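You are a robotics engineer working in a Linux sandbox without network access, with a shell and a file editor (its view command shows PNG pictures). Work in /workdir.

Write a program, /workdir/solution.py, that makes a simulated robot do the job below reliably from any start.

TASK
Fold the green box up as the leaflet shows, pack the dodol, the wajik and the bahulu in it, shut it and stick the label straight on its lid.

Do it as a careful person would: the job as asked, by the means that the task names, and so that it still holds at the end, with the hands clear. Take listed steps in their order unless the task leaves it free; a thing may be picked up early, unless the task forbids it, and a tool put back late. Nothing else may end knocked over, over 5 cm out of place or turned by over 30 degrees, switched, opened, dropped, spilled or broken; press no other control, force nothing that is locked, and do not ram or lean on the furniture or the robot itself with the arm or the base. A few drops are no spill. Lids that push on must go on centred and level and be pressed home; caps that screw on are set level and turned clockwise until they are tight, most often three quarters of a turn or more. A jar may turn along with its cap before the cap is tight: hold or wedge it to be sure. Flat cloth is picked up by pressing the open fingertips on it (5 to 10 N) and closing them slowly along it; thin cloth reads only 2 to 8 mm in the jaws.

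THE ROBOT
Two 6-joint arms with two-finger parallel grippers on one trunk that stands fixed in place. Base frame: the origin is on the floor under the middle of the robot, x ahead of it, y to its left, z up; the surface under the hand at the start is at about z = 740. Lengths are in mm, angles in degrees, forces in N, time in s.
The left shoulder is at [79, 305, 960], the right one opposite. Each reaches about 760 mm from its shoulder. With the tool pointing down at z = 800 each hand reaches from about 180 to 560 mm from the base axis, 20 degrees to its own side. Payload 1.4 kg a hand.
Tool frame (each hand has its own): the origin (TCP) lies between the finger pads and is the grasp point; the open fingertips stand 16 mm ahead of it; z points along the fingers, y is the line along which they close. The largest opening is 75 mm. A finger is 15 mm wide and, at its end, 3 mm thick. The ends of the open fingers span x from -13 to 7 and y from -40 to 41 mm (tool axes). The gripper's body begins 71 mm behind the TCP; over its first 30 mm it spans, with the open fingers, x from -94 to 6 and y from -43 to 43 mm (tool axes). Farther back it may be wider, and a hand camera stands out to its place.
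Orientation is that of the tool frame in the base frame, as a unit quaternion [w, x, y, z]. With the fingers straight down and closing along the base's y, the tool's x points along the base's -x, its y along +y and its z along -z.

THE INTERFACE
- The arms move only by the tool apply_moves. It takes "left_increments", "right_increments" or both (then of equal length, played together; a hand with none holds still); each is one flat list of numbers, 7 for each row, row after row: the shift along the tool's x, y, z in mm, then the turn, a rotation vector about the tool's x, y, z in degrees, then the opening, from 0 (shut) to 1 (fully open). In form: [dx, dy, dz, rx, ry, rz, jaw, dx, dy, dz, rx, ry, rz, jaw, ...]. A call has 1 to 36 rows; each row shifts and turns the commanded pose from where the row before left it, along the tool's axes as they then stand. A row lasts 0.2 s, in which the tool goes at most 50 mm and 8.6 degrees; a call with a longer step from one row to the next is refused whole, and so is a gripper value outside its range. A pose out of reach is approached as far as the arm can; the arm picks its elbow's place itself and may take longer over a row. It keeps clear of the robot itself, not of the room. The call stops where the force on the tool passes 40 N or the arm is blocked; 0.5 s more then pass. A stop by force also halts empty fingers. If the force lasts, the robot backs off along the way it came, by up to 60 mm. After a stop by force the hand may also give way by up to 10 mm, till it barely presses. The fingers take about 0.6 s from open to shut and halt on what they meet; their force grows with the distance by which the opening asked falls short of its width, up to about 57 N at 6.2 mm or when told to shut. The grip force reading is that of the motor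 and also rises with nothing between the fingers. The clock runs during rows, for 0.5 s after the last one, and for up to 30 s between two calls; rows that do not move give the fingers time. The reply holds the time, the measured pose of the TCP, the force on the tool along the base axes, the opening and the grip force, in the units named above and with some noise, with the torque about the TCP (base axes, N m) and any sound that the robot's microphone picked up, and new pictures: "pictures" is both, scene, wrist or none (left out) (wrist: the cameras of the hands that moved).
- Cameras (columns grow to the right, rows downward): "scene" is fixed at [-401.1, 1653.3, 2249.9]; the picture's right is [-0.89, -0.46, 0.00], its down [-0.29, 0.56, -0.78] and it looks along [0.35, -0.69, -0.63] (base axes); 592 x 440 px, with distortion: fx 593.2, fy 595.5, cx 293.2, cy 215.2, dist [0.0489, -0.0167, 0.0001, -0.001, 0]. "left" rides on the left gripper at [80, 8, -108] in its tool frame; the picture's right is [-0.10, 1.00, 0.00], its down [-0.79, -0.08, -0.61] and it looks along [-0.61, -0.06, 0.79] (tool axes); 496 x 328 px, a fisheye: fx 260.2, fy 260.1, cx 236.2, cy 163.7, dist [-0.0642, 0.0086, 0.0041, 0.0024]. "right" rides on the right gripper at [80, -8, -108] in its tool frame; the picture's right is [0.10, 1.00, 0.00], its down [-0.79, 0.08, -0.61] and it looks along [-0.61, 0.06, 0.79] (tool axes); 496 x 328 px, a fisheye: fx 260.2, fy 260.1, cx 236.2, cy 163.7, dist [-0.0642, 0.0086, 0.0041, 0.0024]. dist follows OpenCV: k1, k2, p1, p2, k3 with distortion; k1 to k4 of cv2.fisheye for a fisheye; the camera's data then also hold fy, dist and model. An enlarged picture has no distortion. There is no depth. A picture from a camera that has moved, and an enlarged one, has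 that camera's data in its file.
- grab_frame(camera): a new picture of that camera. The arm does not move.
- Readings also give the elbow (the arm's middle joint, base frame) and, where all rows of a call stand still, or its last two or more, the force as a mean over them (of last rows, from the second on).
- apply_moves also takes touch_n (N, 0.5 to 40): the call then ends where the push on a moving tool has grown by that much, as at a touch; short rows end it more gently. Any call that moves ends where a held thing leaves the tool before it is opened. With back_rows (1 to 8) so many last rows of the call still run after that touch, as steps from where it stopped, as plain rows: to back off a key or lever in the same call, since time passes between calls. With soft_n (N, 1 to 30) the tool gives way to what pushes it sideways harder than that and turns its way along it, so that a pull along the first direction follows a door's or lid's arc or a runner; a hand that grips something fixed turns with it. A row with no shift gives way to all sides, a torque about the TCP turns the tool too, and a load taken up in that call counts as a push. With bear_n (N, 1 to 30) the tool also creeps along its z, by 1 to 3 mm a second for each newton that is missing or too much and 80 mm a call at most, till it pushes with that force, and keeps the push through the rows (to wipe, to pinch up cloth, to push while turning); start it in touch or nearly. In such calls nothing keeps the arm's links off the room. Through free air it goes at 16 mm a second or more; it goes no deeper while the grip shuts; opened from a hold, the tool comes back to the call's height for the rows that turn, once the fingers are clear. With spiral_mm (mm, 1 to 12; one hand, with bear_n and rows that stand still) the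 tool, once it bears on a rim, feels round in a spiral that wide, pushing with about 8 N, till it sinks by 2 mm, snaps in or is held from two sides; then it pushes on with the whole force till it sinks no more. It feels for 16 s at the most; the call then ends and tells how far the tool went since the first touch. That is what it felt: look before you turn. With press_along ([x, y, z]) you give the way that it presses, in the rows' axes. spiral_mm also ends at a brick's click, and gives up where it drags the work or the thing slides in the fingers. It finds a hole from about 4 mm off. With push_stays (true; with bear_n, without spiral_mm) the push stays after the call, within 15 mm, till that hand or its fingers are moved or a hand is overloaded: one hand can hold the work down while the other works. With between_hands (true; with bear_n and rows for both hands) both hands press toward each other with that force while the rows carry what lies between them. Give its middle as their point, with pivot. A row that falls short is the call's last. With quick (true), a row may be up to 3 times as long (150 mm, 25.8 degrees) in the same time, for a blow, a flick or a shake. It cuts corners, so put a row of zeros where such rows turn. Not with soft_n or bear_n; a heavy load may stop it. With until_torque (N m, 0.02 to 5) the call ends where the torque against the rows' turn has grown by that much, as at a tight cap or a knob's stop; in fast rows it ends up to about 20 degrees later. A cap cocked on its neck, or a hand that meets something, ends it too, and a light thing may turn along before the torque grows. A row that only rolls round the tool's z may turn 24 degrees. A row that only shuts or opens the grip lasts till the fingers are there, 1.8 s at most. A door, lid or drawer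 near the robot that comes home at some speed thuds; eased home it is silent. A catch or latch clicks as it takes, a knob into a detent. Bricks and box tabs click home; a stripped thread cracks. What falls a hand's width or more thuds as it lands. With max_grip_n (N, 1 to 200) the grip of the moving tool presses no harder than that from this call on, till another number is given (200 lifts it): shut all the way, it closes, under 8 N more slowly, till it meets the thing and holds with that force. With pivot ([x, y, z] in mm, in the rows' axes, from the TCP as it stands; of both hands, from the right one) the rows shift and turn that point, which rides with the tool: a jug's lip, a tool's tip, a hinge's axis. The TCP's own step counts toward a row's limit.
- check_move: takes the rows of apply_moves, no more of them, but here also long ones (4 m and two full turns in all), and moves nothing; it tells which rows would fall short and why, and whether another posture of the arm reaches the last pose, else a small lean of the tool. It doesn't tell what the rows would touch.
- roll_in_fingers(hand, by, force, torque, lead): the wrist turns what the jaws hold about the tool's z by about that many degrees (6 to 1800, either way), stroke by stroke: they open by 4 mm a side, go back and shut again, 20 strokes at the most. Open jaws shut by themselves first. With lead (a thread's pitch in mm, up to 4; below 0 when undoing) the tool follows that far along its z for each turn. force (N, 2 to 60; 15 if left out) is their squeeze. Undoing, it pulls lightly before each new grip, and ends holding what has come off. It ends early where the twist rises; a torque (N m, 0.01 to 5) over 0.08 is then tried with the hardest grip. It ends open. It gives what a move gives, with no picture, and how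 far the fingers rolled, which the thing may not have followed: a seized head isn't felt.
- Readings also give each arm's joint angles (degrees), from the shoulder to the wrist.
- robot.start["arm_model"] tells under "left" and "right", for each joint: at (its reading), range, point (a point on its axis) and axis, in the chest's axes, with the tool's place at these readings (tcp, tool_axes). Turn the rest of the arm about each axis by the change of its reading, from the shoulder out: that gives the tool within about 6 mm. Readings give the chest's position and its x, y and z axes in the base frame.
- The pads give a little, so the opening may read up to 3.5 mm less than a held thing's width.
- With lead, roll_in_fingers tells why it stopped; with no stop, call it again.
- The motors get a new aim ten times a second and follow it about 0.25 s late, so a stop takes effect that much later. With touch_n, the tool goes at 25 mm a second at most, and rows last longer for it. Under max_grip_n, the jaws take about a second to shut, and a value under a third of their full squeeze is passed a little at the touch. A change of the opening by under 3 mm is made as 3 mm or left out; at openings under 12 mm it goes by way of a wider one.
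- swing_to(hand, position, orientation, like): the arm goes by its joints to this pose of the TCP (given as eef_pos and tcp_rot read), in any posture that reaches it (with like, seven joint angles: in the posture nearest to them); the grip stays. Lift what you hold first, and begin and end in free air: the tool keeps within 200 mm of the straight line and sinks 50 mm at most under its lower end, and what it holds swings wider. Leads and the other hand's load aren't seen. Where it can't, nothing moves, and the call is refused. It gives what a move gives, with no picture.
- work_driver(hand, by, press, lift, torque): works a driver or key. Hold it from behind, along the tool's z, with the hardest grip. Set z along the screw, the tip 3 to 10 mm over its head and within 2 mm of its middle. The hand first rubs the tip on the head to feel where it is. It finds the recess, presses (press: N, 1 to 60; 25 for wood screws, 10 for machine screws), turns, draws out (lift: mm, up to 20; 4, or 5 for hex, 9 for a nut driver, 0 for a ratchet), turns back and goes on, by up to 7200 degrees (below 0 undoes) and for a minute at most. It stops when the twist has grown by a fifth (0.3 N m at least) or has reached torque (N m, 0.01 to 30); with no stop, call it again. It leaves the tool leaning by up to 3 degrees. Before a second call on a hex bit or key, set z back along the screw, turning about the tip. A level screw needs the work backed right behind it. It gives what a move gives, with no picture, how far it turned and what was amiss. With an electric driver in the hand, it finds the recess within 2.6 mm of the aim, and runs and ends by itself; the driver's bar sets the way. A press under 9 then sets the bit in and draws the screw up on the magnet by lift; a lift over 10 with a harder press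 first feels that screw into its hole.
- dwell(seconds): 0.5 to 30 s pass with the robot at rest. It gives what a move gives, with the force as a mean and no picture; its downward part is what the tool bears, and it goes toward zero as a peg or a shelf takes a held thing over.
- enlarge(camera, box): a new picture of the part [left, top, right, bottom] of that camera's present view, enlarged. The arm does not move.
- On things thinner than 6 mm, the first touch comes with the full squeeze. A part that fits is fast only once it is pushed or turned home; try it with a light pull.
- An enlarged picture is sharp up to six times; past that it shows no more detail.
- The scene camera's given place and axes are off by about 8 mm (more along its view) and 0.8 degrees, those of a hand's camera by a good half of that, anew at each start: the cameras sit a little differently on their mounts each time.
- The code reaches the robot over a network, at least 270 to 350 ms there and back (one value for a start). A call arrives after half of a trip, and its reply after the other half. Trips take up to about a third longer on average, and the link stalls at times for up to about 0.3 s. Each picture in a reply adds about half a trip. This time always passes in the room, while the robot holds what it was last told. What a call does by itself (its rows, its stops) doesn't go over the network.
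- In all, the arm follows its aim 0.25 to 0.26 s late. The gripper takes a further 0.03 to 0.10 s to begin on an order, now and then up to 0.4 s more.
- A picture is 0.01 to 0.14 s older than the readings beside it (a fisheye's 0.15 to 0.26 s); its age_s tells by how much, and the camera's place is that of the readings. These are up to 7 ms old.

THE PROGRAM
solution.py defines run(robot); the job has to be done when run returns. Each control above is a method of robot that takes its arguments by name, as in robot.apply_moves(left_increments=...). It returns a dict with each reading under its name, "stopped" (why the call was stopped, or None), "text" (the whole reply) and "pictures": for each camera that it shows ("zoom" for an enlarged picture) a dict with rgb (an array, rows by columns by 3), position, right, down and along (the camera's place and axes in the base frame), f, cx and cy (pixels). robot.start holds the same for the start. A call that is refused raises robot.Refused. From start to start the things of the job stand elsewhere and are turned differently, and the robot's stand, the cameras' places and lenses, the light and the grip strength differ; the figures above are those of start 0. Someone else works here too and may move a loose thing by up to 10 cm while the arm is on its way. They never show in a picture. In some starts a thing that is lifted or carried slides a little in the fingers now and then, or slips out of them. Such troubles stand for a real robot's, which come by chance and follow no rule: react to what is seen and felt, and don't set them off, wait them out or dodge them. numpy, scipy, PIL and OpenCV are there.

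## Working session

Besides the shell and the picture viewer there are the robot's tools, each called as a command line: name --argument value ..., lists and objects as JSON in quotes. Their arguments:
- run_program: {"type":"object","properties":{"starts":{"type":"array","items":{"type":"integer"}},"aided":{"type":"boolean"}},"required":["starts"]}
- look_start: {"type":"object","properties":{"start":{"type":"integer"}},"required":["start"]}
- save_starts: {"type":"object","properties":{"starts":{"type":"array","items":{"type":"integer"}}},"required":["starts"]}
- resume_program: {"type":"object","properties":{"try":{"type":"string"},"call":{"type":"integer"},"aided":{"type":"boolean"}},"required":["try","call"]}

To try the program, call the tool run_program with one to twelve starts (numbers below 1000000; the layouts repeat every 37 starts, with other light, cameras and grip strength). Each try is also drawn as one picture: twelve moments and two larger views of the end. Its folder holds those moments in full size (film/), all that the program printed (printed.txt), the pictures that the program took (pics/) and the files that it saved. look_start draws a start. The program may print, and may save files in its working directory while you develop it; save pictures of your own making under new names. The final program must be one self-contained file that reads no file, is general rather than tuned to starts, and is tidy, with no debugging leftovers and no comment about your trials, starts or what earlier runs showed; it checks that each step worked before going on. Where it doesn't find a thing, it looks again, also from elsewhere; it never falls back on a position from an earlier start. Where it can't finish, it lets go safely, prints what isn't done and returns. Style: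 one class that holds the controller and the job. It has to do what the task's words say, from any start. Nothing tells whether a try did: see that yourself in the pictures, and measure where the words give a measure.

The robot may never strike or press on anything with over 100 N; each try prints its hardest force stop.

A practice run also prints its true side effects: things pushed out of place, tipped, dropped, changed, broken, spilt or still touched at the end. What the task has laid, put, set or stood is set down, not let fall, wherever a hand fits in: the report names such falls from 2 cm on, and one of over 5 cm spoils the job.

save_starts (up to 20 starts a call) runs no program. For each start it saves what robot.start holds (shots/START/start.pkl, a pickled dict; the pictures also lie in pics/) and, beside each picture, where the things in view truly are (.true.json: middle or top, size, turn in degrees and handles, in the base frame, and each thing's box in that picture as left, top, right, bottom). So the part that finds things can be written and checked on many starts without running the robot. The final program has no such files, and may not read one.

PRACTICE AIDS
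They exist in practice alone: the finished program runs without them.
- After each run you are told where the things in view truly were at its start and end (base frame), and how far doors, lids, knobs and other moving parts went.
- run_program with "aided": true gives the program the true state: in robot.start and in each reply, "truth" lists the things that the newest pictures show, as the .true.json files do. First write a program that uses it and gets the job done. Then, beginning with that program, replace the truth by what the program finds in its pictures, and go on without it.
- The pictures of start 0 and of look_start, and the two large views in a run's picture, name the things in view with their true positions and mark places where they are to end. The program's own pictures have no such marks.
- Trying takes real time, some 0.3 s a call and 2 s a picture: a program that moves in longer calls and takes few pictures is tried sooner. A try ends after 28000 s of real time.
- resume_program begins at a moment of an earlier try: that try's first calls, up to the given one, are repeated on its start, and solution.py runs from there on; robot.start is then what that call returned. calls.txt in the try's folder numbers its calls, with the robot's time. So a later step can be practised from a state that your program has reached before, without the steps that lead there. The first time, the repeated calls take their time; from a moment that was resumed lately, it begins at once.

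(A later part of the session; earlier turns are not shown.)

```bash
cd /workdir && cat src/30_plan.py src/01_const.py
```

```text
    # ---------------------------------------------------------------- choosing how to do a step

    def step(self, title, run, costs, touch=(), held=False, **phases):
        """A step in the box frame. Its waypoints hold one pose for each of its variants."""
        last = dict(force=np.zeros(3), at=np.zeros(3), angles={})
        for way in sum(phases.values(), []):
            way.update({k: v for k, v in last.items() if way.get(k) is None})
            last = {k: way[k] for k in ("goal", "jaw", "force", "at", "angles")}
        ways = sum(phases.values(), [])
        ways = ways[:1] + [b for a, b in zip(ways, ways[1:]) if b["goal"] is not a["goal"] or b["jaw"] != a["jaw"]]
        s = SimpleNamespace(title=title, run=run, phases=phases, touch=touch, held=held, holders=None, variety=2 + 4 * held,
                            after={}, disturbs=(), mishaps=(), needs=(), spots=None, hold=HOLD, held_from=0, lag=None,
                            goals=np.stack([way["goal"] for way in ways], 1),
                            slabs=[self.slabs(way["angles"]) for way in ways],
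                            jaws=np.tile([float(way["jaw"]) for way in ways], (len(costs), 1)),
                            forces=np.array([way["force"] for way in ways], float),
                            at=np.stack([np.broadcast_to(way["at"], (len(costs), 3)) for way in ways], 1))
        s.gaps = {h: np.min([self.gap(self.hand_balls(h, s.goals[:, k], s.jaws[:, k]), slabs, touch)
                             for k, slabs in enumerate(s.slabs)], 0) + self.slack for h in HANDS}
        s.costs = {h: costs - np.minimum(s.gaps[h], 8) for h in HANDS}
        return s

    def holders(self, step):
        """The ways in which fingertips, shut or spread, can press the box to the table while a step is done."""
        if step.holders is None:
            spots = step.spots or [(x, y, 2 * HALF_CARD) for x in (-152, -120, -80, -45, -15, 15, 45, 80, 120, 152) for y in (-36, -16, 0, 16, 36)]
            grips = [(0, tilt, jaw) for tilt in (0, 14, -14, 27, -27) for jaw in (45, 70)] + [(0, 0, 0)]
            grips += [(tilt * sin(way), tilt * cos(way), 0) for tilt in (14, 27, 39) for way in range(0, 360, 45)]
            spot, roll, grip = choices(range(len(spots)), range(0, 360, 30), range(len(grips)))
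            places, tilts, jaws = np.array(spots)[spot], np.array(grips)[grip] * (1, 1, 0), np.array(grips)[grip, 2]
            at = np.c_[-6.3 * np.sign(tilts[:, 1].round()), 2.7 * np.sign(tilts[:, 0].round()), 0 * jaws]
            goals, on_top = placed(spin(Z, roll) @ spin(Y, 180) @ spin(tilts, -1.0), places, at), places[:, 2] > WALL
            span = abs(goals[:, :2, 1]) * jaws[:, None] / 2
            left, right = (86 if any(h + " outer" in slabs for slabs in step.slabs) else 155 for h in HANDS)
            good = ((places[:, :2] - span > (-left, -47)) & (places[:, :2] + span < (right, 47))).all(1)
            gaps = np.where(jaws == 0 if step.spots else good, 99.0, 0)
            slabs = {(name, slab[0].round().tobytes()): slab for s in step.slabs[::2] for name, slab in s.items()}
            for key in list(slabs)[::-1]:
                k = np.flatnonzero(gaps > 2)
                balls = self.hand_balls("left", shift(Z * 12 * on_top[k, None]) @ goals[k], jaws[k])
                gaps[k] = np.minimum(gaps[k], self.gap(balls, {key: slabs[key]}) + self.slack / 2)
            good = gaps > 2
            costs = norm(tilts) / 5 * (1 + 2 * on_top) + 4 * on_top + abs(places[:, 1]) / 14 - np.minimum(gaps, 8)
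            step.holders = SimpleNamespace(
                variety=8, touch=(), lag=None, goals=np.stack([shift(0, 0, 40) @ goals, goals], 1)[good],
                slabs=[step.slabs[0], slabs], jaws=np.c_[jaws, jaws][good], forces=np.array([0 * Z, -step.hold * Z]),
                at=np.stack([at, at], 1)[good], gaps=dict.fromkeys(HANDS, gaps[good]), costs=dict.fromkeys(HANDS, costs[good]))
        return step.holders

    def variants(self, step, h, place, margin, count, bias=None):
        """Some of the variants of a step that a hand can do with the box at a place, the best first."""
        index = np.flatnonzero(step.gaps[h] > 0)
        for keys in ([0], [len(step.forces) // 2, -1], slice(None)):
            if not len(index):
                return []
            q, spare = self.motor_angles(h, place @ step.goals[index][:, keys])
            good = (spare.min(1) > 2 + margin / 2) & (abs(np.diff(q, axis=1)).max((1, 2), initial=0) < 200)
            index, q, spare = index[good], q[good], spare[good].min(1)
        costs = step.costs[h][index] - np.minimum(spare, 10)
        ranks = costs + self.random.uniform(0, step.variety, len(costs))
        if bias is not None:
            ranks += bias[index]
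        order, found = np.argsort(ranks), []
        for part in np.split(order, range(count, len(order), count))[:4]:
            if len(found) >= count / 2 or not len(part):
                break
            push = self.torques(self.arms[h], q[part], step.forces @ place[:3, :3].T, step.at[index[part]])
            body = self.body(h, q[part], step.jaws[index[part]], push)
            room = self.room(body, step.touch).min(1)
            if step.lag:
                room = np.minimum(room, step.lag - self.lag(self.arms[h], q[part], push).max(1))
            arm = carry(inv(place), body[:, :, 1, len(self.hand):])
            for k, slabs in enumerate(step.slabs):
                for frame, low, high in slabs.values():
                    room = np.minimum(room, box_distance(carry(inv(frame), arm[:, k]), low, high).min(1) - 42)
            found += [SimpleNamespace(step=step, hand=h, index=index[v], body=body[i], holder=None,
                                      cost=costs[v] - min(room[i], 15)) for i, v in enumerate(part) if room[i] > margin]
        return sorted(found, key=lambda job: job.cost)

    def arrange(self, step, place, margin=0):
        """The best way to do a step with the box at a place, or None. One of the steps that it needs must be possible too."""
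        jobs, margin = [], margin + self.margins.get(step.title, 0)
        for h in HANDS:
            found = self.variants(step, h, place, margin, 12)[:12]
            if found and step.held:
                spots = self.holders(step).goals[:, 1]
                twists = np.array([abs(np.cross(step.goals[job.index, :, :3, 3] - spots[:, None, :3, 3], drag(step.forces))[..., 2]).max(1)
                                   for job in found])
                twists = np.maximum(twists - 3 * step.holders.jaws[:, 0] + 3 * abs(spots[:, 1, 3]) * (spots[:, 2, 3] < 20), 0)
                twists = twists / 25 + 199 * (twists > TWIST)
                middle = np.mean([job.body[:, 1, len(self.fingers):len(self.hand)] for job in found], (0, 1, 2))
                away = np.minimum(norm(carry(place @ spots, (-30, 0, -130)) - middle), 260)
                holders = [holder for bias in (twists.min(0) - away / 8, -away / 4)
                           for holder in self.variants(step.holders, OTHER[h], place, margin, 24, bias)[:24]]
                if not holders:
                    continue
                bodies = np.array([holder.body[1] for holder in holders])[:, None]
                for job, twist in zip(found, twists):
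                    gaps = self.apart(job.body[step.held_from::3], bodies).min(1)
                    costs = (np.array([holder.cost + twist[holder.index] for holder in holders])
                             - np.minimum(gaps, 15) + 199 * (gaps < margin))
                    job.holder, job.cost = holders[costs.argmin()], job.cost + costs.min()
                found = [job for job in found if job.cost < 110 and self.apart(job.body[step.held_from:, None], job.holder.body[:2]).min() > margin]
            jobs += found
        if jobs and step.needs and not any(self.arrange(later, place, margin + 3) for later in step.needs):
            return None
        whim = 5 * self.failures.get(step.title, 0)
        return min(jobs, key=lambda job: job.cost + self.random.uniform(0, whim), default=None)

    def prospects(self, step, places):
        """For many places of the box, the reach that the arms have to spare for a step at best."""
        best = np.full(len(places), -99.0)
        for h in HANDS:
            index = self.random.permutation(np.flatnonzero(step.gaps[h] > 0))[:30]
            k, v = choices(range(len(places)), index)
            spare, count = np.full(len(k), 99.0), len(step.forces)
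            for key in (count * 2 // 3, 0, count // 2, count - 1):
                if len(k):
                    goals = places[k] @ step.goals[v, key]
                    trunk = box_distance(carry(goals, self.hand[-8:, :3]), *PLATE).min(-1) - 45
                    spare = np.min([spare, self.motor_angles(h, goals)[1], trunk], 0)
                    k, v, spare = k[spare > 4], v[spare > 4], spare[spare > 4]
            np.maximum.at(best, k, spare)
        return np.minimum(best, np.max([self.prospects(later, places) for later in step.needs], 0)) if step.needs else best

    # ---------------------------------------------------------------- doing a step

    def approach(self, job):
        job.place, job.slip, job.holding = self.box, np.eye(4), False
        self.reach(job.hand, self.box @ job.step.goals[job.index, 0], job.step.jaws[job.index, 0], job.body)
        self.rehearse(job)

    def rehearse(self, job, **others):
        """Makes sure, before anything is touched, that the robot will let the hands go through with a step.

        The check is coarser than the move itself, so a step that has often been turned down is tried all the same.
        """
        title = job.step.title
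        fault = self.objection({job.hand: self.ways(job, sum(job.step.phases.values(), [])), **others})
        if fault and self.vetoes.count(title) < 4:
            self.vetoes.append(title)
            self.margins[title] = self.margins.get(title, 0) + 6
            raise Snag("the step would fall short: " + fault)

    def begin(self, job):
        """Brings a hand to its step, with a last look at the box from where it is done."""
        h, planned, angles = job.hand, self.box, dict(self.angles)
        self.approach(job)
        view = self.shoot(h)
        fit = self.look(h, view=view)
        job.place = self.eye(view) @ inv(fit.eye) if fit else self.box
        if (norm(carry(job.place, self.edges.points) - carry(planned, self.edges.points)).max() > 25
                or any(abs(self.angles[name] - angles[name]) > 10 for name in job.step.after)):
            raise Snag("the box is not as it was")
        self.touched = True

    def hold(self, job):
        """Presses the box to the table with the other hand, which may pinch a panel for that."""
        holder = job.holder
        holder.above, goal = self.box @ holder.step.goals[holder.index, :2]
        self.travel(holder.hand, holder.above, holder.step.jaws[holder.index, 0])
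        press = to(goal, force=-job.step.hold * Z, at=holder.step.at[holder.index, 1], rows=2)
        if not job.step.held_from:
            self.rehearse(job, **{holder.hand: press})
        ways = [goal, to(rows=2), to(jaw=0, rows=4)] if holder.step.touch else [shift(0, 0, 7) @ goal, dict(press, force=-3 * Z)]
        self.move({holder.hand: ways + [press]}, 15, max_grip_n=200)
        job.holding = True

    @staticmethod
    def ways(job, phase):
        """The waypoints, in the base frame, of a phase of a job, or of some others in the box frame."""
        return [dict(way, goal=job.place @ way["goal"][job.index] @ job.slip, force=job.place[:3, :3] @ way["force"],
                     at=np.broadcast_to(way["at"], (len(way["goal"]), 3))[job.index])
                for way in (job.step.phases[phase] if isinstance(phase, str) else phase)]

    def play(self, job, phase, **options):
        """Does one phase of a step, or some waypoints. The holder pushes back, and a pinching hand keeps the box from turning about it."""
        ways = self.ways(job, phase)
        plans = {job.hand: ways}
        if job.holding:
            spot = self.arms[job.holder.hand].goal[:3, 3]
            for way in ways if "pinch" in job.step.phases else ():
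                way["twist"] = 0.75 * np.cross(spot - way["goal"][:3, 3], way["force"])[2]
            plans[job.holder.hand] = [to(force=-job.step.hold * Z - drag(row[1][:3]) / 2)
                                      for row in self.expand(job.hand, ways, 14)]
        self.move(plans, 14, **options)

    def bend(self, job):
        """Plays the phases that bend creases, holding where told, and lets go."""
        for phase, seconds in job.step.holds.items():
            self.play(job, phase)
            if seconds:
                self.settle(job.hand, within=2.5)
                self.wait(seconds)
        self.play(job, "leave")
        self.end(job)

    def end(self, job):
        if job.holding:
            holder = job.holder
            self.move({holder.hand: [to(force=0 * Z, rows=2), to(jaw=holder.step.jaws[holder.index, 0], rows=2), holder.above]}, 20)

    def recover(self, snag):
        """Lets go after a step that went wrong and draws both hands back."""
        print("trying again:", snag)
        for h in sorted(HANDS, key=lambda h: -self.arms[h].goal[2, 3]):
            a, other = self.arms[h], self.stance(OTHER[h])
            with suppress(Snag):
                if not a.load:
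                    self.move({h: to(force=0 * Z, jaw=max(self.width(h), 30), rows=3)}, max_grip_n=200)
                    self.resync(h)
            free = min(self.gap(self.stance(h)[1], self.box_slabs()) - 25, a.goal[2, 3] - TABLE - 50, self.apart(self.stance(h), other) + 5)
            if a.load or free > 0:
                continue
            aside = unit((a.goal - self.arms[OTHER[h]].goal)[:3, 3] * (1, 1, 0))
            ways = np.array([a.goal @ shift(0, 0, -50), shift(0, 0, 45) @ a.goal @ shift(0, 0, -30), shift(0, 0, 60) @ a.goal,
                             *(shift(spin(Z, turn) @ aside * out + Z * up) @ a.goal
                               for out, up in ((25, 55), (50, 15)) for turn in (0, 45, -45, 90, -90))])
            q, spare = self.motor_angles(h, ways)
            body = self.body(h, q, a.jaw)
            spare = np.min([spare, self.apart(body, other), self.room(body), 0 * spare], 0)
            with suppress(Snag):
                self.move({h: ways[spare.argmax()]}, 12)
        self.touched = True

    # ---------------------------------------------------------------- moving the box

    def box_room(self, places):
        """What the box has to spare from each thing about it and from the table's edge, at these places.

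        Where it is hemmed in, it may go closer, and may push the sweets aside.
        """
        poses = np.array(list(self.folded().values()))[self.edges.panel]
        points = (poses[:, :3, :3] @ self.edges.points[..., None])[..., 0] + poses[:, :3, 3]
        points = points[np.unique((points / 24).round(), axis=0, return_index=True)[1]]
        points = points[norm(np.maximum(abs(points[:, :2] - (0, 40)) - (70, 60), 0)) > 0].astype(np.float32)
        gaps = [box_distance(carry((inv(frame) @ places).astype(np.float32), points), *np.float32([low, high])).min(-1) - 12
                + (2 * self.slack if name in SWEETS else min(self.slack / 2, 6))
                for name, (frame, low, high) in {**self.obstacles, "plate": (np.eye(4), *PLATE)}.items()]
        floor = carry(places, np.c_[self.panels["floor"].outline, np.zeros(4)])
        weight = carry(places, points.mean(0))[..., 0]
        edge = self.table_edge - self.slack / 2
        return np.stack([*gaps, floor[..., 0].min(-1) - edge - 5, weight - edge - 80], -1)

    def slide_map(self):
        """A grid of places for the box, how far it has to slide to each, and each one's predecessor on the way."""
        middle = np.array([0, 50 * cos(min(self.angles["back"], 90)), 0])
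        x, y, yaw = *carry(self.box, middle)[:2], heading(self.box)
        axes = (x + 20 * np.arange(-((x - 200) // 20), 1 + max(540 - x, 0) // 20),
                y + 20 * np.arange(-(max(y + 180, 0) // 20), 1 + max(180 - y, 0) // 20), yaw + 8.0 * np.arange(-16, 17))
        grid = np.stack(choices(*axes), -1)
        places, start = planar(*grid.T) @ shift(-middle), norm(grid - (x, y, yaw)).argmin()
        room = np.vstack([self.box_room(part) for part in np.array_split(places, 12)])
        free = np.flatnonzero((room >= np.minimum(room[start] - 2, 0)).all(1))
        room = room[free].min(1)
        i, j = cKDTree(grid[free] / (20, 20, 8)).query_pairs(1.8, output_type="ndarray").T
        lengths = norm((grid[free[i]] - grid[free[j]]) * (1, 1, 2)) * (1 + np.clip(12 - room[i], 0, 30) / 12)
        far, before = dijkstra(coo_matrix((lengths, (i, j)), (len(free),) * 2), False, np.searchsorted(free, start), True)
        return places[free], far + 3 * np.clip(15 - room, 0, 30), before

    def slide_job(self, grips, way):
        """The best of some grips with which a hand can take the box along a way, or along most of it."""
        jobs = []
        for job in grips:
            h = job.hand
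            q, spare = self.motor_angles(h, way @ job.step.goals[job.index, -2:, None])
            body = self.body(h, q[0], 40)
            jumps = abs(np.diff(q[0], axis=0, prepend=q[0, :1])).max(1)
            ends = np.cumprod((spare[0] > 3) & (jumps < 100) & (self.room(body) > 0)) * (spare[1] > 2)
            count = np.flatnonzero(ends).max(initial=0) + 1
            if count > 1:
                jobs.append(SimpleNamespace(**{**vars(job), "body": np.concatenate([job.body, body[:count]]), "way": way[:count]}))
                if count == len(way):
                    break
        return max(jobs, key=lambda job: len(job.way), default=None)

    def shift_for(self, steps):
        """A job that slides the box to where some of these steps can be done, or toward such a place."""
        grips = sorted((job for step in self.handles() for h in HANDS for job in self.variants(step, h, self.box, 0, 30)),
                       key=lambda job: job.cost)
        if not grips:
            return None
        places, far, before = self.slide_map()
        some = np.flatnonzero(np.isfinite(far) & (before >= 0))
        some = some[np.argsort(self.random.exponential(1, len(some)) * (far[some] + 100) ** 2)[:260]]
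        if not len(some):
            return None
        spare = np.array([self.prospects(step, places[some]) for step in steps])
        aims = np.array([next(iter(step.after), step.title) for step in steps])
        worth = sum(np.where(spare[aims == aim].max(0) > 4, 120 + 4 * np.minimum(spare[aims == aim].max(0), 20), 0) for aim in set(aims))
        jobs, tries = [], 0
        for k in np.argsort(far[some] - worth):
            hopeful = [step for step, margin in zip(steps, spare[:, k]) if margin > 4]
            tries += len(hopeful)
            if any(self.arrange(step, places[some[k]], max(5 - self.slack / 4, 1)) for step in hopeful):
                path = [some[k]]
                while before[path[0]] >= 0:
                    path.insert(0, before[path[0]])
                job = self.slide_job(grips, places[path])
                if job and len(job.way) == len(path):
                    return job
                jobs += [(len(path) - 1.3 * len(job.way), job)] if job else []
            if len(jobs) > 5 or tries > 150:
                break
        return min(jobs, key=lambda pair: pair[0])[1] if jobs else None

    def slide(self, job):
        """Takes the box along a way: by a pinched flap, or ahead of open fingers."""
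        other, pinched = OTHER[job.hand], "pinch" in job.step.phases
        if min(self.gap(self.stance(other)[1], self.slabs(place=place)) for place in job.way) < 20:
            self.park(other)
        self.begin(job)
        self.pinch(job) if pinched else self.play(job, "near")
        grip = job.step.phases["pinch" if pinched else "near"][-1]["goal"][job.index] @ job.slip
        self.move({job.hand: [to(place @ grip, force=-1.5 * Z * pinched) for place in job.way[1:]] + [to(rows=2)]}, 16 if pinched else 8)
        job.place = job.way[-1]
        self.box_places.append(np.r_[job.place[:2, 3], heading(job.place)])
        self.adjust()
        self.play(job, "leave")


# The blank, lying flat. Each panel: its parent, the way in which it extends from its crease,
# the crease's distance from the middle along that way, and its outline from crease end to crease end.
HALF_CARD = 1.5
FLOOR_X, FLOOR_Y, WALL = 98.3, 54.1, 63.1
EAR = [(95, 57), (143, 58), (147, 62), (147, 100), (122, 114), (95, 115.2)]
MIDDLE_PANELS = {
    "front": ("floor", -Y, 54.1, [(-97, -54.1), (-97, -117.3), (-11, -117.3), (-7.5, -109.5), (0, -106.5),
                                  (7.5, -109.5), (11, -117.3), (97, -117.3), (97, -54.1)]),
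    "back": ("floor", Y, 54.1, [(97, 54.1), (97, 117.2), (-97, 117.2), (-97, 54.1)]),
    "lid": ("back", Y, 117.2, [(88, 117.2), (88, 221.8), (-88, 221.8), (-88, 117.2)]),
    "tuck": ("lid", Y, 221.8, [(83.5, 221.8), (83.5, 262), (81, 271), (75, 277), (67, 280), (-67, 280),
                               (-75, 277), (-81, 271), (-83.5, 262), (-83.5, 221.8)]),
}
SIDE_PANELS = {
    "front ear": ("front", 95, [(x, -y) for x, y in EAR[::-1]]),
    "back ear": ("back", 95, EAR),
    "outer": ("floor", 98.3, [(98.3, -55.5), (161.3, -55.5), (161.3, 55.5), (98.3, 55.5)]),
    "top": ("outer", 161.3, [(161.3, -53.5), (168.1, -53.5), (168.1, 53.5), (161.3, 53.5)]),
    "inner": ("top", 168.1, [(168.1, -51.5), (232, -49), (232, 49), (168.1, 51.5)]),
    "wing": ("lid", 87, [(87, 118), (100, 123), (115, 132), (130, 146), (143.5, 165), (143.5, 197), (87, 216.8)]),
}
SLOT = [(89, 17), (89, 39.5), (94, 39.5), (94, 17), (89, 17)]

# The sweets in the order of packing, with the hues of their wrappers (0 is red, 1 yellow), and the things' sizes.
SWEETS = {"dodol": (0.15, 0.55), "wajik": (0.55, 1.0), "bahulu": (-0.3, 0.15)}
SWEET, FEEDER, LABEL = np.array([46.0, 85, 18]), np.array([118.0, 120, 75]), np.array([60.0, 80])

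# The left gripper's outline as its camera sees it when it is open, from the fingertips.
GRIPPER_OUTLINE = [
    [(6.5, -62, -75), (7.4, -61.1, -71.3), (7.4, -55.1, -56.6), (7.1, -47.6, -38), (6.7, -44.4, -28.9),
     (6, -40.2, -1.3), (6, -37.5, -1.3), (-7.3, -37.5, -1.6), (-37.1, -37.5, -44.1), (-48.4, -37.5, -60.8)],
    [(-36.4, 37.5, -47.6), (-8.8, 37.5, -3.4), (6, 37.5, -1.3), (6, 40.2, -1.3), (7.2, 44.4, -29.9),
     (7.6, 49.8, -44), (7.1, 59.8, -67), (6.4, 60.6, -80.6)],
    [(2.3, -17.9, -88.6), (2.3, -1, -88.6)],
    [(8.4, 3.1, -81.7), (8.5, 21, -81.7)],
]

PALM = np.array([8.4, 0, -81.7])

# For each joint: how far its motor and its gear give (degrees per N m), and its dead band from friction.
SOFTNESS = 1 / np.radians([80, 80, 80, 10, 10, 10])
GIVE = np.array([0.1, 0.03, 0.04, 0.25, 0.55, 0.4])
DEAD_BAND = np.array([0.22, 0.9, 0.62, 0.63, 0.48, 0.5])
# How far the fingertips are told beyond what they press on at most, lest the robot take the arm for blocked.
USUAL_LAG, LONGEST_LAG, SHOVE_LAG = 108.0, 128.0, 190.0
# What is learnt about an arm: joint offsets, pose of its base, pose of its camera, give under load.
ARM_MEAN = np.r_[np.zeros(18), 0, 0, -0.1, 0.6, 0.9, 0]
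ARM_SPREAD = np.r_[np.full(6, 3.0), 1, 1, 1, 15, 15, 8, 0.4, 0.4, 0.4, 4, 4, 6, 0.01, 0.2, 0.3, 0.5, 0.5, 0.5]
LOOK_NOISE = np.r_[np.full(3, 0.15), np.full(3, 0.7)]
# The plate that carries the arms, where the left hand waits, and the middle of what both hands reach.
PLATE, PARK, MIDDLE = (np.array([-150, -600, 801]), np.array([151, 600, 864])), np.array([260, 420, 930]), np.array([370, 0])

# A crease: its stiffness and that of the lid's (N mm per degree and mm of length), the share of a bend that stays,
# the bend that springs back whole, and the time in which that part sets too while the bend is held.
CREASE, LID_CREASE, SET_SHARE, YIELD, CREEP = 0.013, 0.048, 0.6, 15.0, 10.0
# Flaps that are lifted off the table: their length, and where along the crease they can be taken.
FLAPS = {"front": (63.2, (-72, -45, 45, 72)), "lid": (104.6, (-60, 0, 60)), "tuck": (58.2, (-48, 0, 48)),
         **{f"{h} inner": (60.0, (0,)) for h in HANDS}, **{f"{h} wing": (56.5, (181 * SIDE[h],)) for h in HANDS}}
HOLD, PINCH_HOLD, LEVER_PRESS, PINCH_PRESS, SWEET_GRIP, TWIST = 15.0, 7.0, 19.0, 3.8, 4.0, 450.0
FLAP_TIME, WALL_TIME, TUCK_TIME, WING_PEAK, LID_PRESS, WEDGE_LEVER, WEDGE_PRESS = 14, 18, 24, 153, 22.0, 45.0, 7.5
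# Pressing a rolled wall home: where along it the palm bears, the steady force and the brief one, and the jaws' openings.
RIDGE_SPOT, RIDGE_PRESS, SHOVE, LOOSE, SNUG = -36.0, 27.0, 37.0, 14.5, 9.8
# Grips on a sweet: how far the hand leans along it, and how far from its middle it is taken.
GRIP_LEANS, GRIP_OFFSETS = (0, 14, -14, 24, -24, 31, -31, 42, -42, 55, -55), (0, 8, -8, 15, -15, 26, -26)
# How wide the fingers open between two sweets to make room for the third.
ROOM = 51.0
# How far from the label's middle the fingertips hold it and how far it follows them as they leave; the middle of the shut lid's top.
LABEL_GRIP, LABEL_DRAG, LID = 25.0, 3.0, np.array([0, 1.8, WALL + 2 * HALF_CARD])
# The time (s) after which the job is given up.
PATIENCE = 2650


class Snag(Exception):
    """A step that did not go as planned."""


def to(goal=None, **more):
    """A waypoint: goal (pose of the fingertips), force, at (where it acts), jaw, step, rows, angles (of the box)."""
    return dict(more, goal=goal)


def aimed(along, x):
    """The turn of a hand with its fingers along a way and its camera toward x."""
    along = unit(along)
    x = unit(x - along * dot(along, np.asarray(x, float))[..., None])
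    return np.stack(np.broadcast_arrays(x, np.cross(along, x), along), -1)


def placed(turn, place, at=(0, 0, 0)):
    """The pose with this turn that puts the hand's point `at` on a place."""
    return pose(turn, place) @ shift(-np.asarray(at, float))


def choices(*lists):
    """All the combinations of some values, as one array for each list."""
    return [v.ravel() for v in np.meshgrid(*(np.asarray(v) for v in lists), indexing="ij")]


def uprights(tilts=(14, 28)):
    """Turns of a hand that points more or less down, and their tilts."""
    tilt, way, roll = choices((0, *tilts), range(0, 360, 45), range(0, 360, 45))
    tilt, way, roll = (v[(tilt > 0) | (way == 0)] for v in (tilt, way, roll))
    return spin(np.c_[cos(way), sin(way), 0 * way], tilt) @ spin(Z, roll) @ spin(Y, 180), tilt


def drag(force):
    """The level part of a force on the box, less the friction that its downward part makes."""
    level = force * (1, 1, 0)
    return level * np.clip(1 + 0.3 * force[..., 2] / (norm(level) + 0.01), 0, 1)[..., None]


def block(place, size):
    return place, size * (-0.5, -0.5, 0), size * (0.5, 0.5, 1)


def box_distance(points, low, high):
    gap = np.maximum(low - points, points - high)
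    return norm(np.maximum(gap, 0)) + np.minimum(gap.max(-1), 0)


class Packer:
    """The controller of the two arms, and the job."""
```

```bash
cd /workdir && sed -n 1,330p src/50_pack.py
```

```text
    # ---------------------------------------------------------------- packing

    @staticmethod
    def sweet_grips():
        """The poses of a hand on a sweet, and their costs."""
        lean, offset = choices(GRIP_LEANS, GRIP_OFFSETS)
        return placed(spin(Z, 90) @ spin(Y, 180 + lean), np.c_[0 * lean, offset, 3 + 0 * lean],
                      np.c_[-6.3 * np.sign(lean), 0 * lean, 0 * lean]), abs(lean) / 4 + abs(offset) / 3

    def sweet_step(self, title, name, places, costs, jaws, grips=None):
        """A hand comes down to a sweet at one of some places (box frame), changes its opening and goes up again."""
        poses, grip_costs = self.sweet_grips()
        k, grip = choices(range(len(places)), range(len(poses)) if grips is None else grips)
        goals = places[k] @ poses[grip]
        lifts = ((0, -36, 92), (0, -4, 72), (0, -2, 24)) if title == "put" else ((0, 0, 55), (0, 0, 24))
        ways = [to(shift(lift) @ goals, step=20) for lift in lifts]
        step = self.step(f"{title} the {name}", self.put, costs[k] + grip_costs[grip], (name, *self.packed),
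                         above=[dict(ways[0], jaw=jaws[0])], near=ways[1:], down=[to(goals, step=8)],
                         jaw=[to(jaw=jaws[1], rows=2)], up=[dict(way) for way in ways[::-1]])
        step.grips, step.name, step.places, step.down = grip, name, places[k], goals
        return step

    def takes(self, name, grips=None, askew=False):
        """The jobs that take a sweet off the table, the best first. Askew, the fingers turn it as they close."""
        yaw, roll = choices((0, 16, -16, 32, -32), (0, 9, -9)) if askew else np.zeros((2, 1))
        turns = pose(spin(Z, yaw) @ spin(Y, roll), np.outer(abs(roll) / 2.6, Z))
        places = inv(self.box) @ self.things[name][1] @ np.vstack([turns, pose(spin(Z, 180)) @ turns])
        step = self.sweet_step("take", name, places, np.tile(abs(yaw) / 2 + abs(roll), 2), (OPEN if askew else 68, SWEET[0]), grips)
        jobs = [job for h in HANDS for job in self.variants(step, h, self.box, self.margins.get(step.title, 0), 60)]
        return sorted(jobs, key=lambda job: job.cost)

    def take(self, job):
        """Takes a sweet with a light grip, after a last look at it from above."""
        h, name = job.hand, job.step.name
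        planned = self.things[name][1]
        self.approach(job)
        view = self.shoot(h)
        seen = view.found.get(name)
        if seen is None and self.sweet_at(view, name, carry(planned, np.outer((-34, -27, 27, 34), Y) + SWEET * Z)).sum() > 1:
            seen = planned
        if seen is None or norm(seen[:3, 3] - planned[:3, 3]) > 20:
            raise Snag(f"the {name} is not where it was")
        turn = wrap(2 * (heading(seen) - heading(planned))) / 2
        job.place = planar(*seen[:2, 3], heading(planned) + turn) @ inv(planned) @ self.box
        for phase in ("near", "down"):
            self.play(job, phase)
            self.settle(h)
        self.arms[h].load = 40
        self.play(job, "jaw", max_grip_n=SWEET_GRIP)
        self.await_jaws(h)
        self.note(name, None)
        self.check_grip(h, name)
        self.play(job, "up")
        self.check_grip(h, name)

    def nudge_step(self, name, side, end):
        """Shut fingers push a sweet's long side, in the middle or at one end, to where it is easier to take."""
        place, shoulder = self.things[name][1], self.arms["left"].points[0]
        shares = np.array([0, 0.25, 0.5, 0.75, 1])
        moves = swing(-17 * end * Y, Z, 60 * side * end * shares) if end else shift(np.outer(shares, -70 * side * X))
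        start, after = (carry(inv(place @ move), shoulder)[:2] for move in moves[[0, -1]])
        turns, tilts = uprights((20, 36, 50, 58))
        turns = spin(Z, np.degrees(np.arctan2(start[1], start[0]))) @ turns
        balls, radii = carry(pose(turns, 8 * Z), self.fingers[:, :3]), self.fingers[:, 3]
        out = SWEET[0] / 2 + np.where(balls[..., 2] - radii < SWEET[2], radii - side * balls[..., 0], 0).max(1).clip(max=13)
        goals = inv(self.box) @ place @ pose(turns, carry(moves, np.c_[side * out, 29 * end + 0 * out, 8 + 0 * out]))
        clear = shift((inv(self.box) @ place)[:3, 0] * side * 7) @ goals[0]
        costs = tilts / 12 + out / 8 + max(norm(after) - 560, 260 - norm(after), 0) / 2 + abs(unit(after)[0]) * (8 if norm(after) < 625 else -12)
        step = self.step("push the " + name, self.nudge, costs, (name,), above=[to(shift(0, 0, 40) @ clear, jaw=0)], near=[to(clear, step=12)],
                         push=[to(goal, step=9) for goal in goals], leave=[to(shift(0, 0, 50) @ goals[-1])])
        step.name, step.aim = name, place @ moves[-1]
        return step if norm(after) < max(norm(start), 610) else None

    def free_sweet(self, name):
        """Pushes a sweet that can't be taken as it lies, or moves the box away from it."""
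        steps = [self.nudge_step(name, side, end) for side in (1, -1) for end in (1, 0, -1)]
        jobs = [self.arrange(step, self.box) for step in steps if step]
        if any(jobs):
            return self.nudge(min(filter(None, jobs), key=lambda job: job.step.costs[job.hand][job.index]))
        self.obstacles[name] = block(self.things[name][1], np.array([170, 170, 200]))
        self.advance([(0, self.spread_step(0))], move=True)

    def nudge(self, job):
        self.approach(job)
        self.play(job, "near", max_grip_n=200)
        self.settle(job.hand)
        self.play(job, "push")
        self.note(job.step.name, job.step.aim)
        self.play(job, "leave")

    def check_grip(self, h, name):
        if not SWEET[0] - 8 < self.width(h) < SWEET[0] + 5:
            self.arms[h].load = 0
            raise Snag(f"the {name} is not in the fingers")

    def sweet_at(self, view, name, points):
        """Whether a view shows a sweet's wrapper at each of some points."""
        return sample(np.float32(self.wrappers(view)[name]), project(view.camera, carry(inv(self.eye(view)), points)), 0) > 0.5

    def slipped(self, job, view):
        """How far the sweet has slid along itself in the fingers, from where its nearer end is seen."""
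        h, step = job.hand, job.step
        sweet = self.where(h) @ inv(step.down[job.index]) @ step.places[job.index]
        way = np.sign(carry(inv(sweet), self.eye(view)[:3, 3])[1])
        offs = np.arange(-18.0, 19)
        height = SWEET[2] * (abs(carry(inv(sweet), self.eye(view)[:3, 3])[1]) < SWEET[1] / 2)
        seen = self.sweet_at(view, step.name, carry(sweet, np.outer(way * (SWEET[1] / 2 + offs), Y) + height * Z))
        return sweet[:3, 1] * way * (offs[seen].max() + 0.5 if seen.any() else 0)

    def put(self, job):
        """Sets down the sweet that a hand carries: in the box toward the back wall, so that the tuck finds room in front."""
        h, a, name, spot = job.hand, self.arms[job.hand], job.step.name, job.step.places[job.index]
        self.begin(job)
        self.check_grip(h, name)
        job.place = planned = shift(-self.slipped(job, self.shoot(h)) * (1, 1, 0)) @ job.place
        self.play(job, "near")
        self.settle(h)
        self.check_grip(h, name)
        if self.in_tray(planned @ spot) and self.motor_angles(h, planned @ shift(0, 8, 0) @ job.step.down[job.index])[1] > 1:
            job.place = planned @ shift(0, 8, 0)
        self.play(job, "down")
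        self.move({h: to(force=-1.5 * Z, rows=2)})
        self.note(name, job.place @ spot @ shift(0, 0, -spot[2, 3]))
        a.load = 0
        self.play(job, job.step.phases["jaw"] + job.step.phases["up"][:1])
        job.place = planned
        self.play(job, job.step.phases["up"][1:])

    def put_step(self, name, places, costs, takes=None):
        """The step that sets a sweet down at one of some places: with any grip, or with those by which it can be taken."""
        grips = takes and sorted({job.step.grips[job.index] for job in takes})
        step = self.sweet_step("put", name, np.vstack([places, places @ pose(spin(Z, 180))]), np.tile(costs, 2), (SWEET[0], SWEET[0] + 4.5), grips)
        for h in HANDS if takes else ():
            step.gaps[h][~np.isin(step.grips, [job.step.grips[job.index] for job in takes if job.hand == h])] = -1
        return step

    def free_spots(self, grips):
        """Poses (box frame) on the free table at which the left hand can take a sweet with one of some grips, and their costs."""
        x, y, yaw = choices(np.arange(self.table_edge + 80, 540, 40), range(100, 520, 40), range(0, 360, 24))
        places = planar(x, y, yaw)
        blocks = [*self.obstacles.values(), *self.box_slabs().values(), block(self.box, np.array([200, 110, 3]))]
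        room = np.min([box_distance(carry(inv(frame), places[:, :3, 3] + 30 * Z), low - 200 * Z, high) for frame, low, high in blocks], 0)
        q, spare = self.motor_angles("left", places[:, None] @ self.sweet_grips()[0][grips])
        k = np.flatnonzero((room > 55) & (spare.max(1) > 8))
        k = k[self.room(self.body("left", q[k, spare[k].argmax(1)], OPEN)) > 8]
        costs = self.random.uniform(0, 8, len(k)) - np.minimum(room[k], 130) / 4 - np.minimum(spare[k].max(1), 20) / 2
        best = np.argsort(costs)[:24]
        return inv(self.box) @ places[k[best]], costs[best]

    def shift_sweet(self, take, put, grips):
        """Takes a sweet and sets it down. If that fails with it still held, sets it down on the table."""
        try:
            self.take(take)
            put.step.run(put)
        except Snag as snag:
            if self.arms[take.hand].load:
                with suppress(Snag):
                    self.check_grip(take.hand, take.step.name)
            self.recover(snag)
            self.inspect(take.hand, {})
            for step in (put.step, self.put_step(take.step.name, *self.free_spots(grips), [take])) * 2:
                step.gaps[take.hand][step.grips != take.step.grips[take.index]], step.gaps[OTHER[take.hand]][:] = -1, -1
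                job = self.arms[take.hand].load and self.arrange(step, self.box)
                with suppress(Snag):
                    job and self.put(job)

    def spread_step(self, x):
        """Shut fingers go down between the sweets and open, to make room for one more. They push at the middle, lest the sweets turn."""
        y, lean = choices((9, 6, 3, -2, -8), (32, 36, 40, 44, 48))
        goals = placed(spin(Z, 90) @ spin(Y, 180 - lean), np.c_[0 * y, y, 10 + 0 * y], 6.3 * X)
        return self.step("make room", self.spread, 3 * abs(y + 1 - 0.23 * lean), tuple(SWEETS), above=[to(shift(x, -24, 80) @ goals, jaw=OPEN)],
                         near=[to(jaw=0, rows=3), to(shift(x, -4, 60) @ goals), to(shift(x, 0, 22) @ goals, step=25)],
                         down=[to(shift(x, 0, 0) @ goals, step=8)],
                         spread=[to(shift(x * (ROOM - jaw) / ROOM, 0, 0) @ goals, jaw=jaw, rows=2) for jaw in (20, 32, 44, ROOM)],
                         leave=[to(jaw=40, rows=2), to(shift(0, -4, 60) @ goals), to(shift(0, -24, 80) @ goals)])

    def play_all(self, job):
        self.begin(job)
        for phase in list(job.step.phases)[1:]:
            self.play(job, phase, max_grip_n=200)
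            if phase == "near":
                self.settle(job.hand)

    def spread(self, job):
        self.play_all(job)
        for spot in self.packed.values():
            spot[0, 3] = np.copysign(max(abs(spot[0, 3]), (ROOM + SWEET[0]) / 2 + 4.5), spot[0, 3])

    def pack(self, name):
        """One try at bringing a sweet into the box, or a step toward it. Tells whether it was there already."""
        if name in self.packed:
            return True
        if self.packed:
            self.view_inside()
        xs = np.arange(-34.0, 35)
        ends = [carry(spot, np.outer((-42, 0, 42), Y))[:, 0] for other, spot in self.packed.items() if other != name]
        room = np.min([abs(xs[:, None] - end).min(1) - SWEET[0] / 2 for end in ends] or [99 - xs], 0)
        x, room = xs[room.argmax()], room.max()
        if 6 < room < (27, 25, 0)[min(self.failures.get("make room", 0), 2)]:
            self.advance([(0, self.spread_step(x))])
            return False
        self.seek(name)
        if name in self.packed:
            return False
        slot = planar(x, 2, 0, 2 * HALF_CARD + SWEET[2] * (room < 25))[None]
        step = self.put_step(name, slot, np.zeros(1))
        grips = np.unique(step.grips[step.gaps["left"] >= min(step.gaps["left"].max(), 1)])
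        takes = self.takes(name, grips)
        step = takes and self.put_step(name, slot, np.zeros(1), takes)
        put = step and self.arrange(step, self.box)
        if takes and not put:
            self.advance([(0, step)], move=True)
            return False
        if not put:
            takes = self.takes(name) or self.takes(name, askew=True)
            put = takes and self.arrange(self.put_step(name, *self.free_spots(grips), takes[:12]), self.box)
        if not put:
            self.free_sweet(name)
            return False
        take = next(job for job in takes if job.hand == put.hand and job.step.grips[job.index] == put.step.grips[put.index])
        self.shift_sweet(take, put, grips)
        self.seek(name)
        return False

    def snug_step(self, name, jaw=44):
        """A hand astride a side wall runs one finger down its inner face, and pushes the sweet there toward the middle."""
        out = np.sign(self.packed[name][0, 3])
        y, flip, lean = choices((0, 7, -7), (1, -1), (0, 16, -16, 26, -26, 34, -34, 42, -42, 50, -50))
        x = Y * flip[:, None]
        turns = aimed(-Z * cos(lean[:, None]) + x * sin(lean[:, None]), x)

        def at(face, z, back=0, **more):
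            tips = np.c_[0 * y + out * (face + jaw / 2), y - back * np.sign(lean * flip), 0 * y + z]
            return to(placed(turns, tips, np.outer(-6.3 * np.sign(lean), X)), jaw=jaw, **more)

        step = self.step(f"push the {name} in", self.snug, abs(lean) / 8 + abs(y) / 2, [name, *self.side_wall("right" if out > 0 else "left")],
                         above=[at(77, 100, 24)], near=[at(77, 72, 4), at(77, 32)],
                         push=[at(92, 32, rows=4), at(92, 12, rows=4), to(rows=2), at(73, 12, rows=5), to(rows=2)],
                         leave=[at(78, 16), at(78, 72, 4), at(78, 100, 24)])
        step.name = name
        return step

    def snug(self, job):
        self.play_all(job)
        spot = self.packed[job.step.name]
        spot[0, 3] = np.copysign(SWEET[0] + 1, spot[0, 3])

    def close_ranks(self):
        """One try at pushing the outer sweets clear of where the lid's wings come down. Tells whether they are clear already."""
        steps = [(0, self.snug_step(name)) for name, spot in self.packed.items() if abs(spot[0, 3]) > SWEET[0] + 3]
        if steps:
            self.advance(steps)
        return not steps

    # ---------------------------------------------------------------- shutting

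    def wing_step(self, name, yaw):
        """One finger sweeps a wing of the upright lid round and squeezes it toward the lid, which the other finger backs.

        The other hand steadies the lid by its tuck.
        """
        panel, rest, lid = self.panels[name], self.angles[name], self.folded()["lid"]
        flip, lean = choices((1, -1), (40, 30, 48, 55, 20))
        x, costs = panel.axis * flip[:, None], abs(lean - 40) / 5
        lean = lean * np.where(x[:, 1] > 0.5, -1, 1)
        turns = spin(panel.axis, -yaw) @ aimed(-panel.way * cos(lean[:, None]) + x * sin(lean[:, None]), x)
        peak = WING_PEAK
        after = self.set_by(rest, peak, FLAP_TIME)

        def at(a, share=1.0, clear=0, back=0, radius=44, **more):
            frame, wide = self.folded({name: a})[name], max(a, 90)
            jaw = radius * max(sin(wide) / cos(yaw), sin(wide + yaw)) + 3 + (peak - wide) / 10
            tip = np.c_[-6.3 * np.sign(lean), np.sign(turns[:, 2, 1]) * (jaw / 2 + 2.7 * max(cos(a), 0)), 0 * flip]
            point = carry(frame, (panel.hinge + radius * panel.way) * (1, 0, 0) + 178 * Y - clear * Z)
            force = frame[:3, 2] * (1, a < 100, 1) * share * self.moment(name, a if share == 1 else peak) / radius
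            return to(placed(lid[:3, :3] @ turns, point, tip) @ shift(0, 0, -back), jaw=jaw, at=tip, force=force, angles={name: a}, **more)

        angles = [a for a in (15, 30, 45, 60, 75, 90, 105, 120, 134) if rest + 6 < a < peak - 6]
        step = self.step(
            f"bend {name} at {yaw}", self.push, costs, (name, "lid"), True,
            above=[at(rest, 0, 15, 65)], over=[at(rest, 0, 15)] + [at(a, rows=1 + (a > 100)) for a in (rest, *angles, peak)],
            leave=[at(after + (peak - after) * t, t, radius=38 - 6 * t, rows=3) for t in (0.72, 0.35, 0)]
            + [at(after - 6, 0, 8, radius=38), at(after - 6, 0, 8, 60)])
        step.holds, step.after, step.disturbs = dict(over=FLAP_TIME), {name: after}, ["lid", "tuck"]
        ways, _, costs = self.pinch_ways("tuck", (10, -10, 35, -35, 58, -58), (0, 14, -14, 28, -28, 42, -42, 55, -55), self.angles["tuck"], 38, True)
        step.holders, step.hold = self.step("hold", None, costs, ("tuck",), above=ways[:1], on=[dict(ways[1], angles={name: 125})]), 1.0
        return step

    def tuck_step(self, peak):
        """A hand pinches the tuck and turns it over, pressing the box to the table through the lid.

        A lid that leans would slide the box under that press, so it gets less of it and is let bow instead.
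        """
        rests = {name: self.angles[name] for name in ("lid", "tuck")}
        start, lid = max(rests["tuck"], 0), rests["lid"]
        bow, press = (np.interp(lid, (0, 10), ends) for ends in ((4, 9), (PINCH_PRESS, 0.6)))
        peak = min(peak, peak + 14 - lid - bow)
        ways, grip, costs = self.pinch_ways("tuck", (0, 30, -30, 52, -52, 66, -66), (0, 20, -20, 38, -38, 48, -48, 56, -56, 64, -64, 72, -72, 80, -80), start, 26)
        rest = self.set_by(start, peak, TUCK_TIME)

        def at(a, share):
            return self.linked("tuck", grip, {"lid": lid + bow * share, "tuck": a}, rests, press)

        step = self.step("fold the tuck", self.fold, costs, ("tuck", "lid"), above=ways[:1], pinch=ways[1:],
                         over=[at(start + (peak - start) * t, t ** 0.5) for t in np.linspace(0, 1, 9)[1:]],
                         back=[at(peak + (rest + 8 - peak) * t, 1 - t / 2) for t in (0.33, 0.67, 1)],
                         leave=self.letting_go("tuck", grip, {"lid": lid + bow / 2, "tuck": rest + 8}))
        step.seconds, step.after, step.disturbs = TUCK_TIME, {"tuck": rest}, ["lid"]
        return step

    def shut_step(self, heel, bent=140):
        """The front finger pushes the tuck down till the jaws hold tuck and lid as a wedge. The hand swings the wedge over
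        till the tuck's end is behind the front wall and lets the tuck go, and the rear finger pushes the lid home.

        The hand pushes downward all the while, since a push along the lid's way would slide the box.
        """
        spot, flip, lean = choices((0, 24, -24, 48, -48), (1, -1), (0, 14, -14, 28, -28))
        x, costs = X * flip[:, None], abs(lean) / 4 + abs(spot) / 8
        upright = aimed(-Z * cos(lean[:, None]) + x * sin(lean[:, None]), x)
        start, rest, corner = self.angles["lid"], self.angles["tuck"], self.panels["tuck"].hinge * Y
        first, second = (np.interp(start, (0, 10, 40), (more, more + 10, 44)) for more in (14, 22))
        caught = max(rest + 12, 100)

        def at(angles, tilt, point, finger, jaw, force, **more):
            tip = np.c_[-6.3 * np.sign(lean), finger * np.sign(upright[:, 1, 1]) * jaw / 2, 0 * lean]
            return to(placed(spin(X, tilt) @ upright, point + X * spot[:, None], tip), jaw=jaw, at=tip, force=force, angles=angles, **more)

        def on_tuck(lid, tuck, clear=0, up=0, press=1.0, **more):
            angles = {"lid": lid, "tuck": tuck}
```

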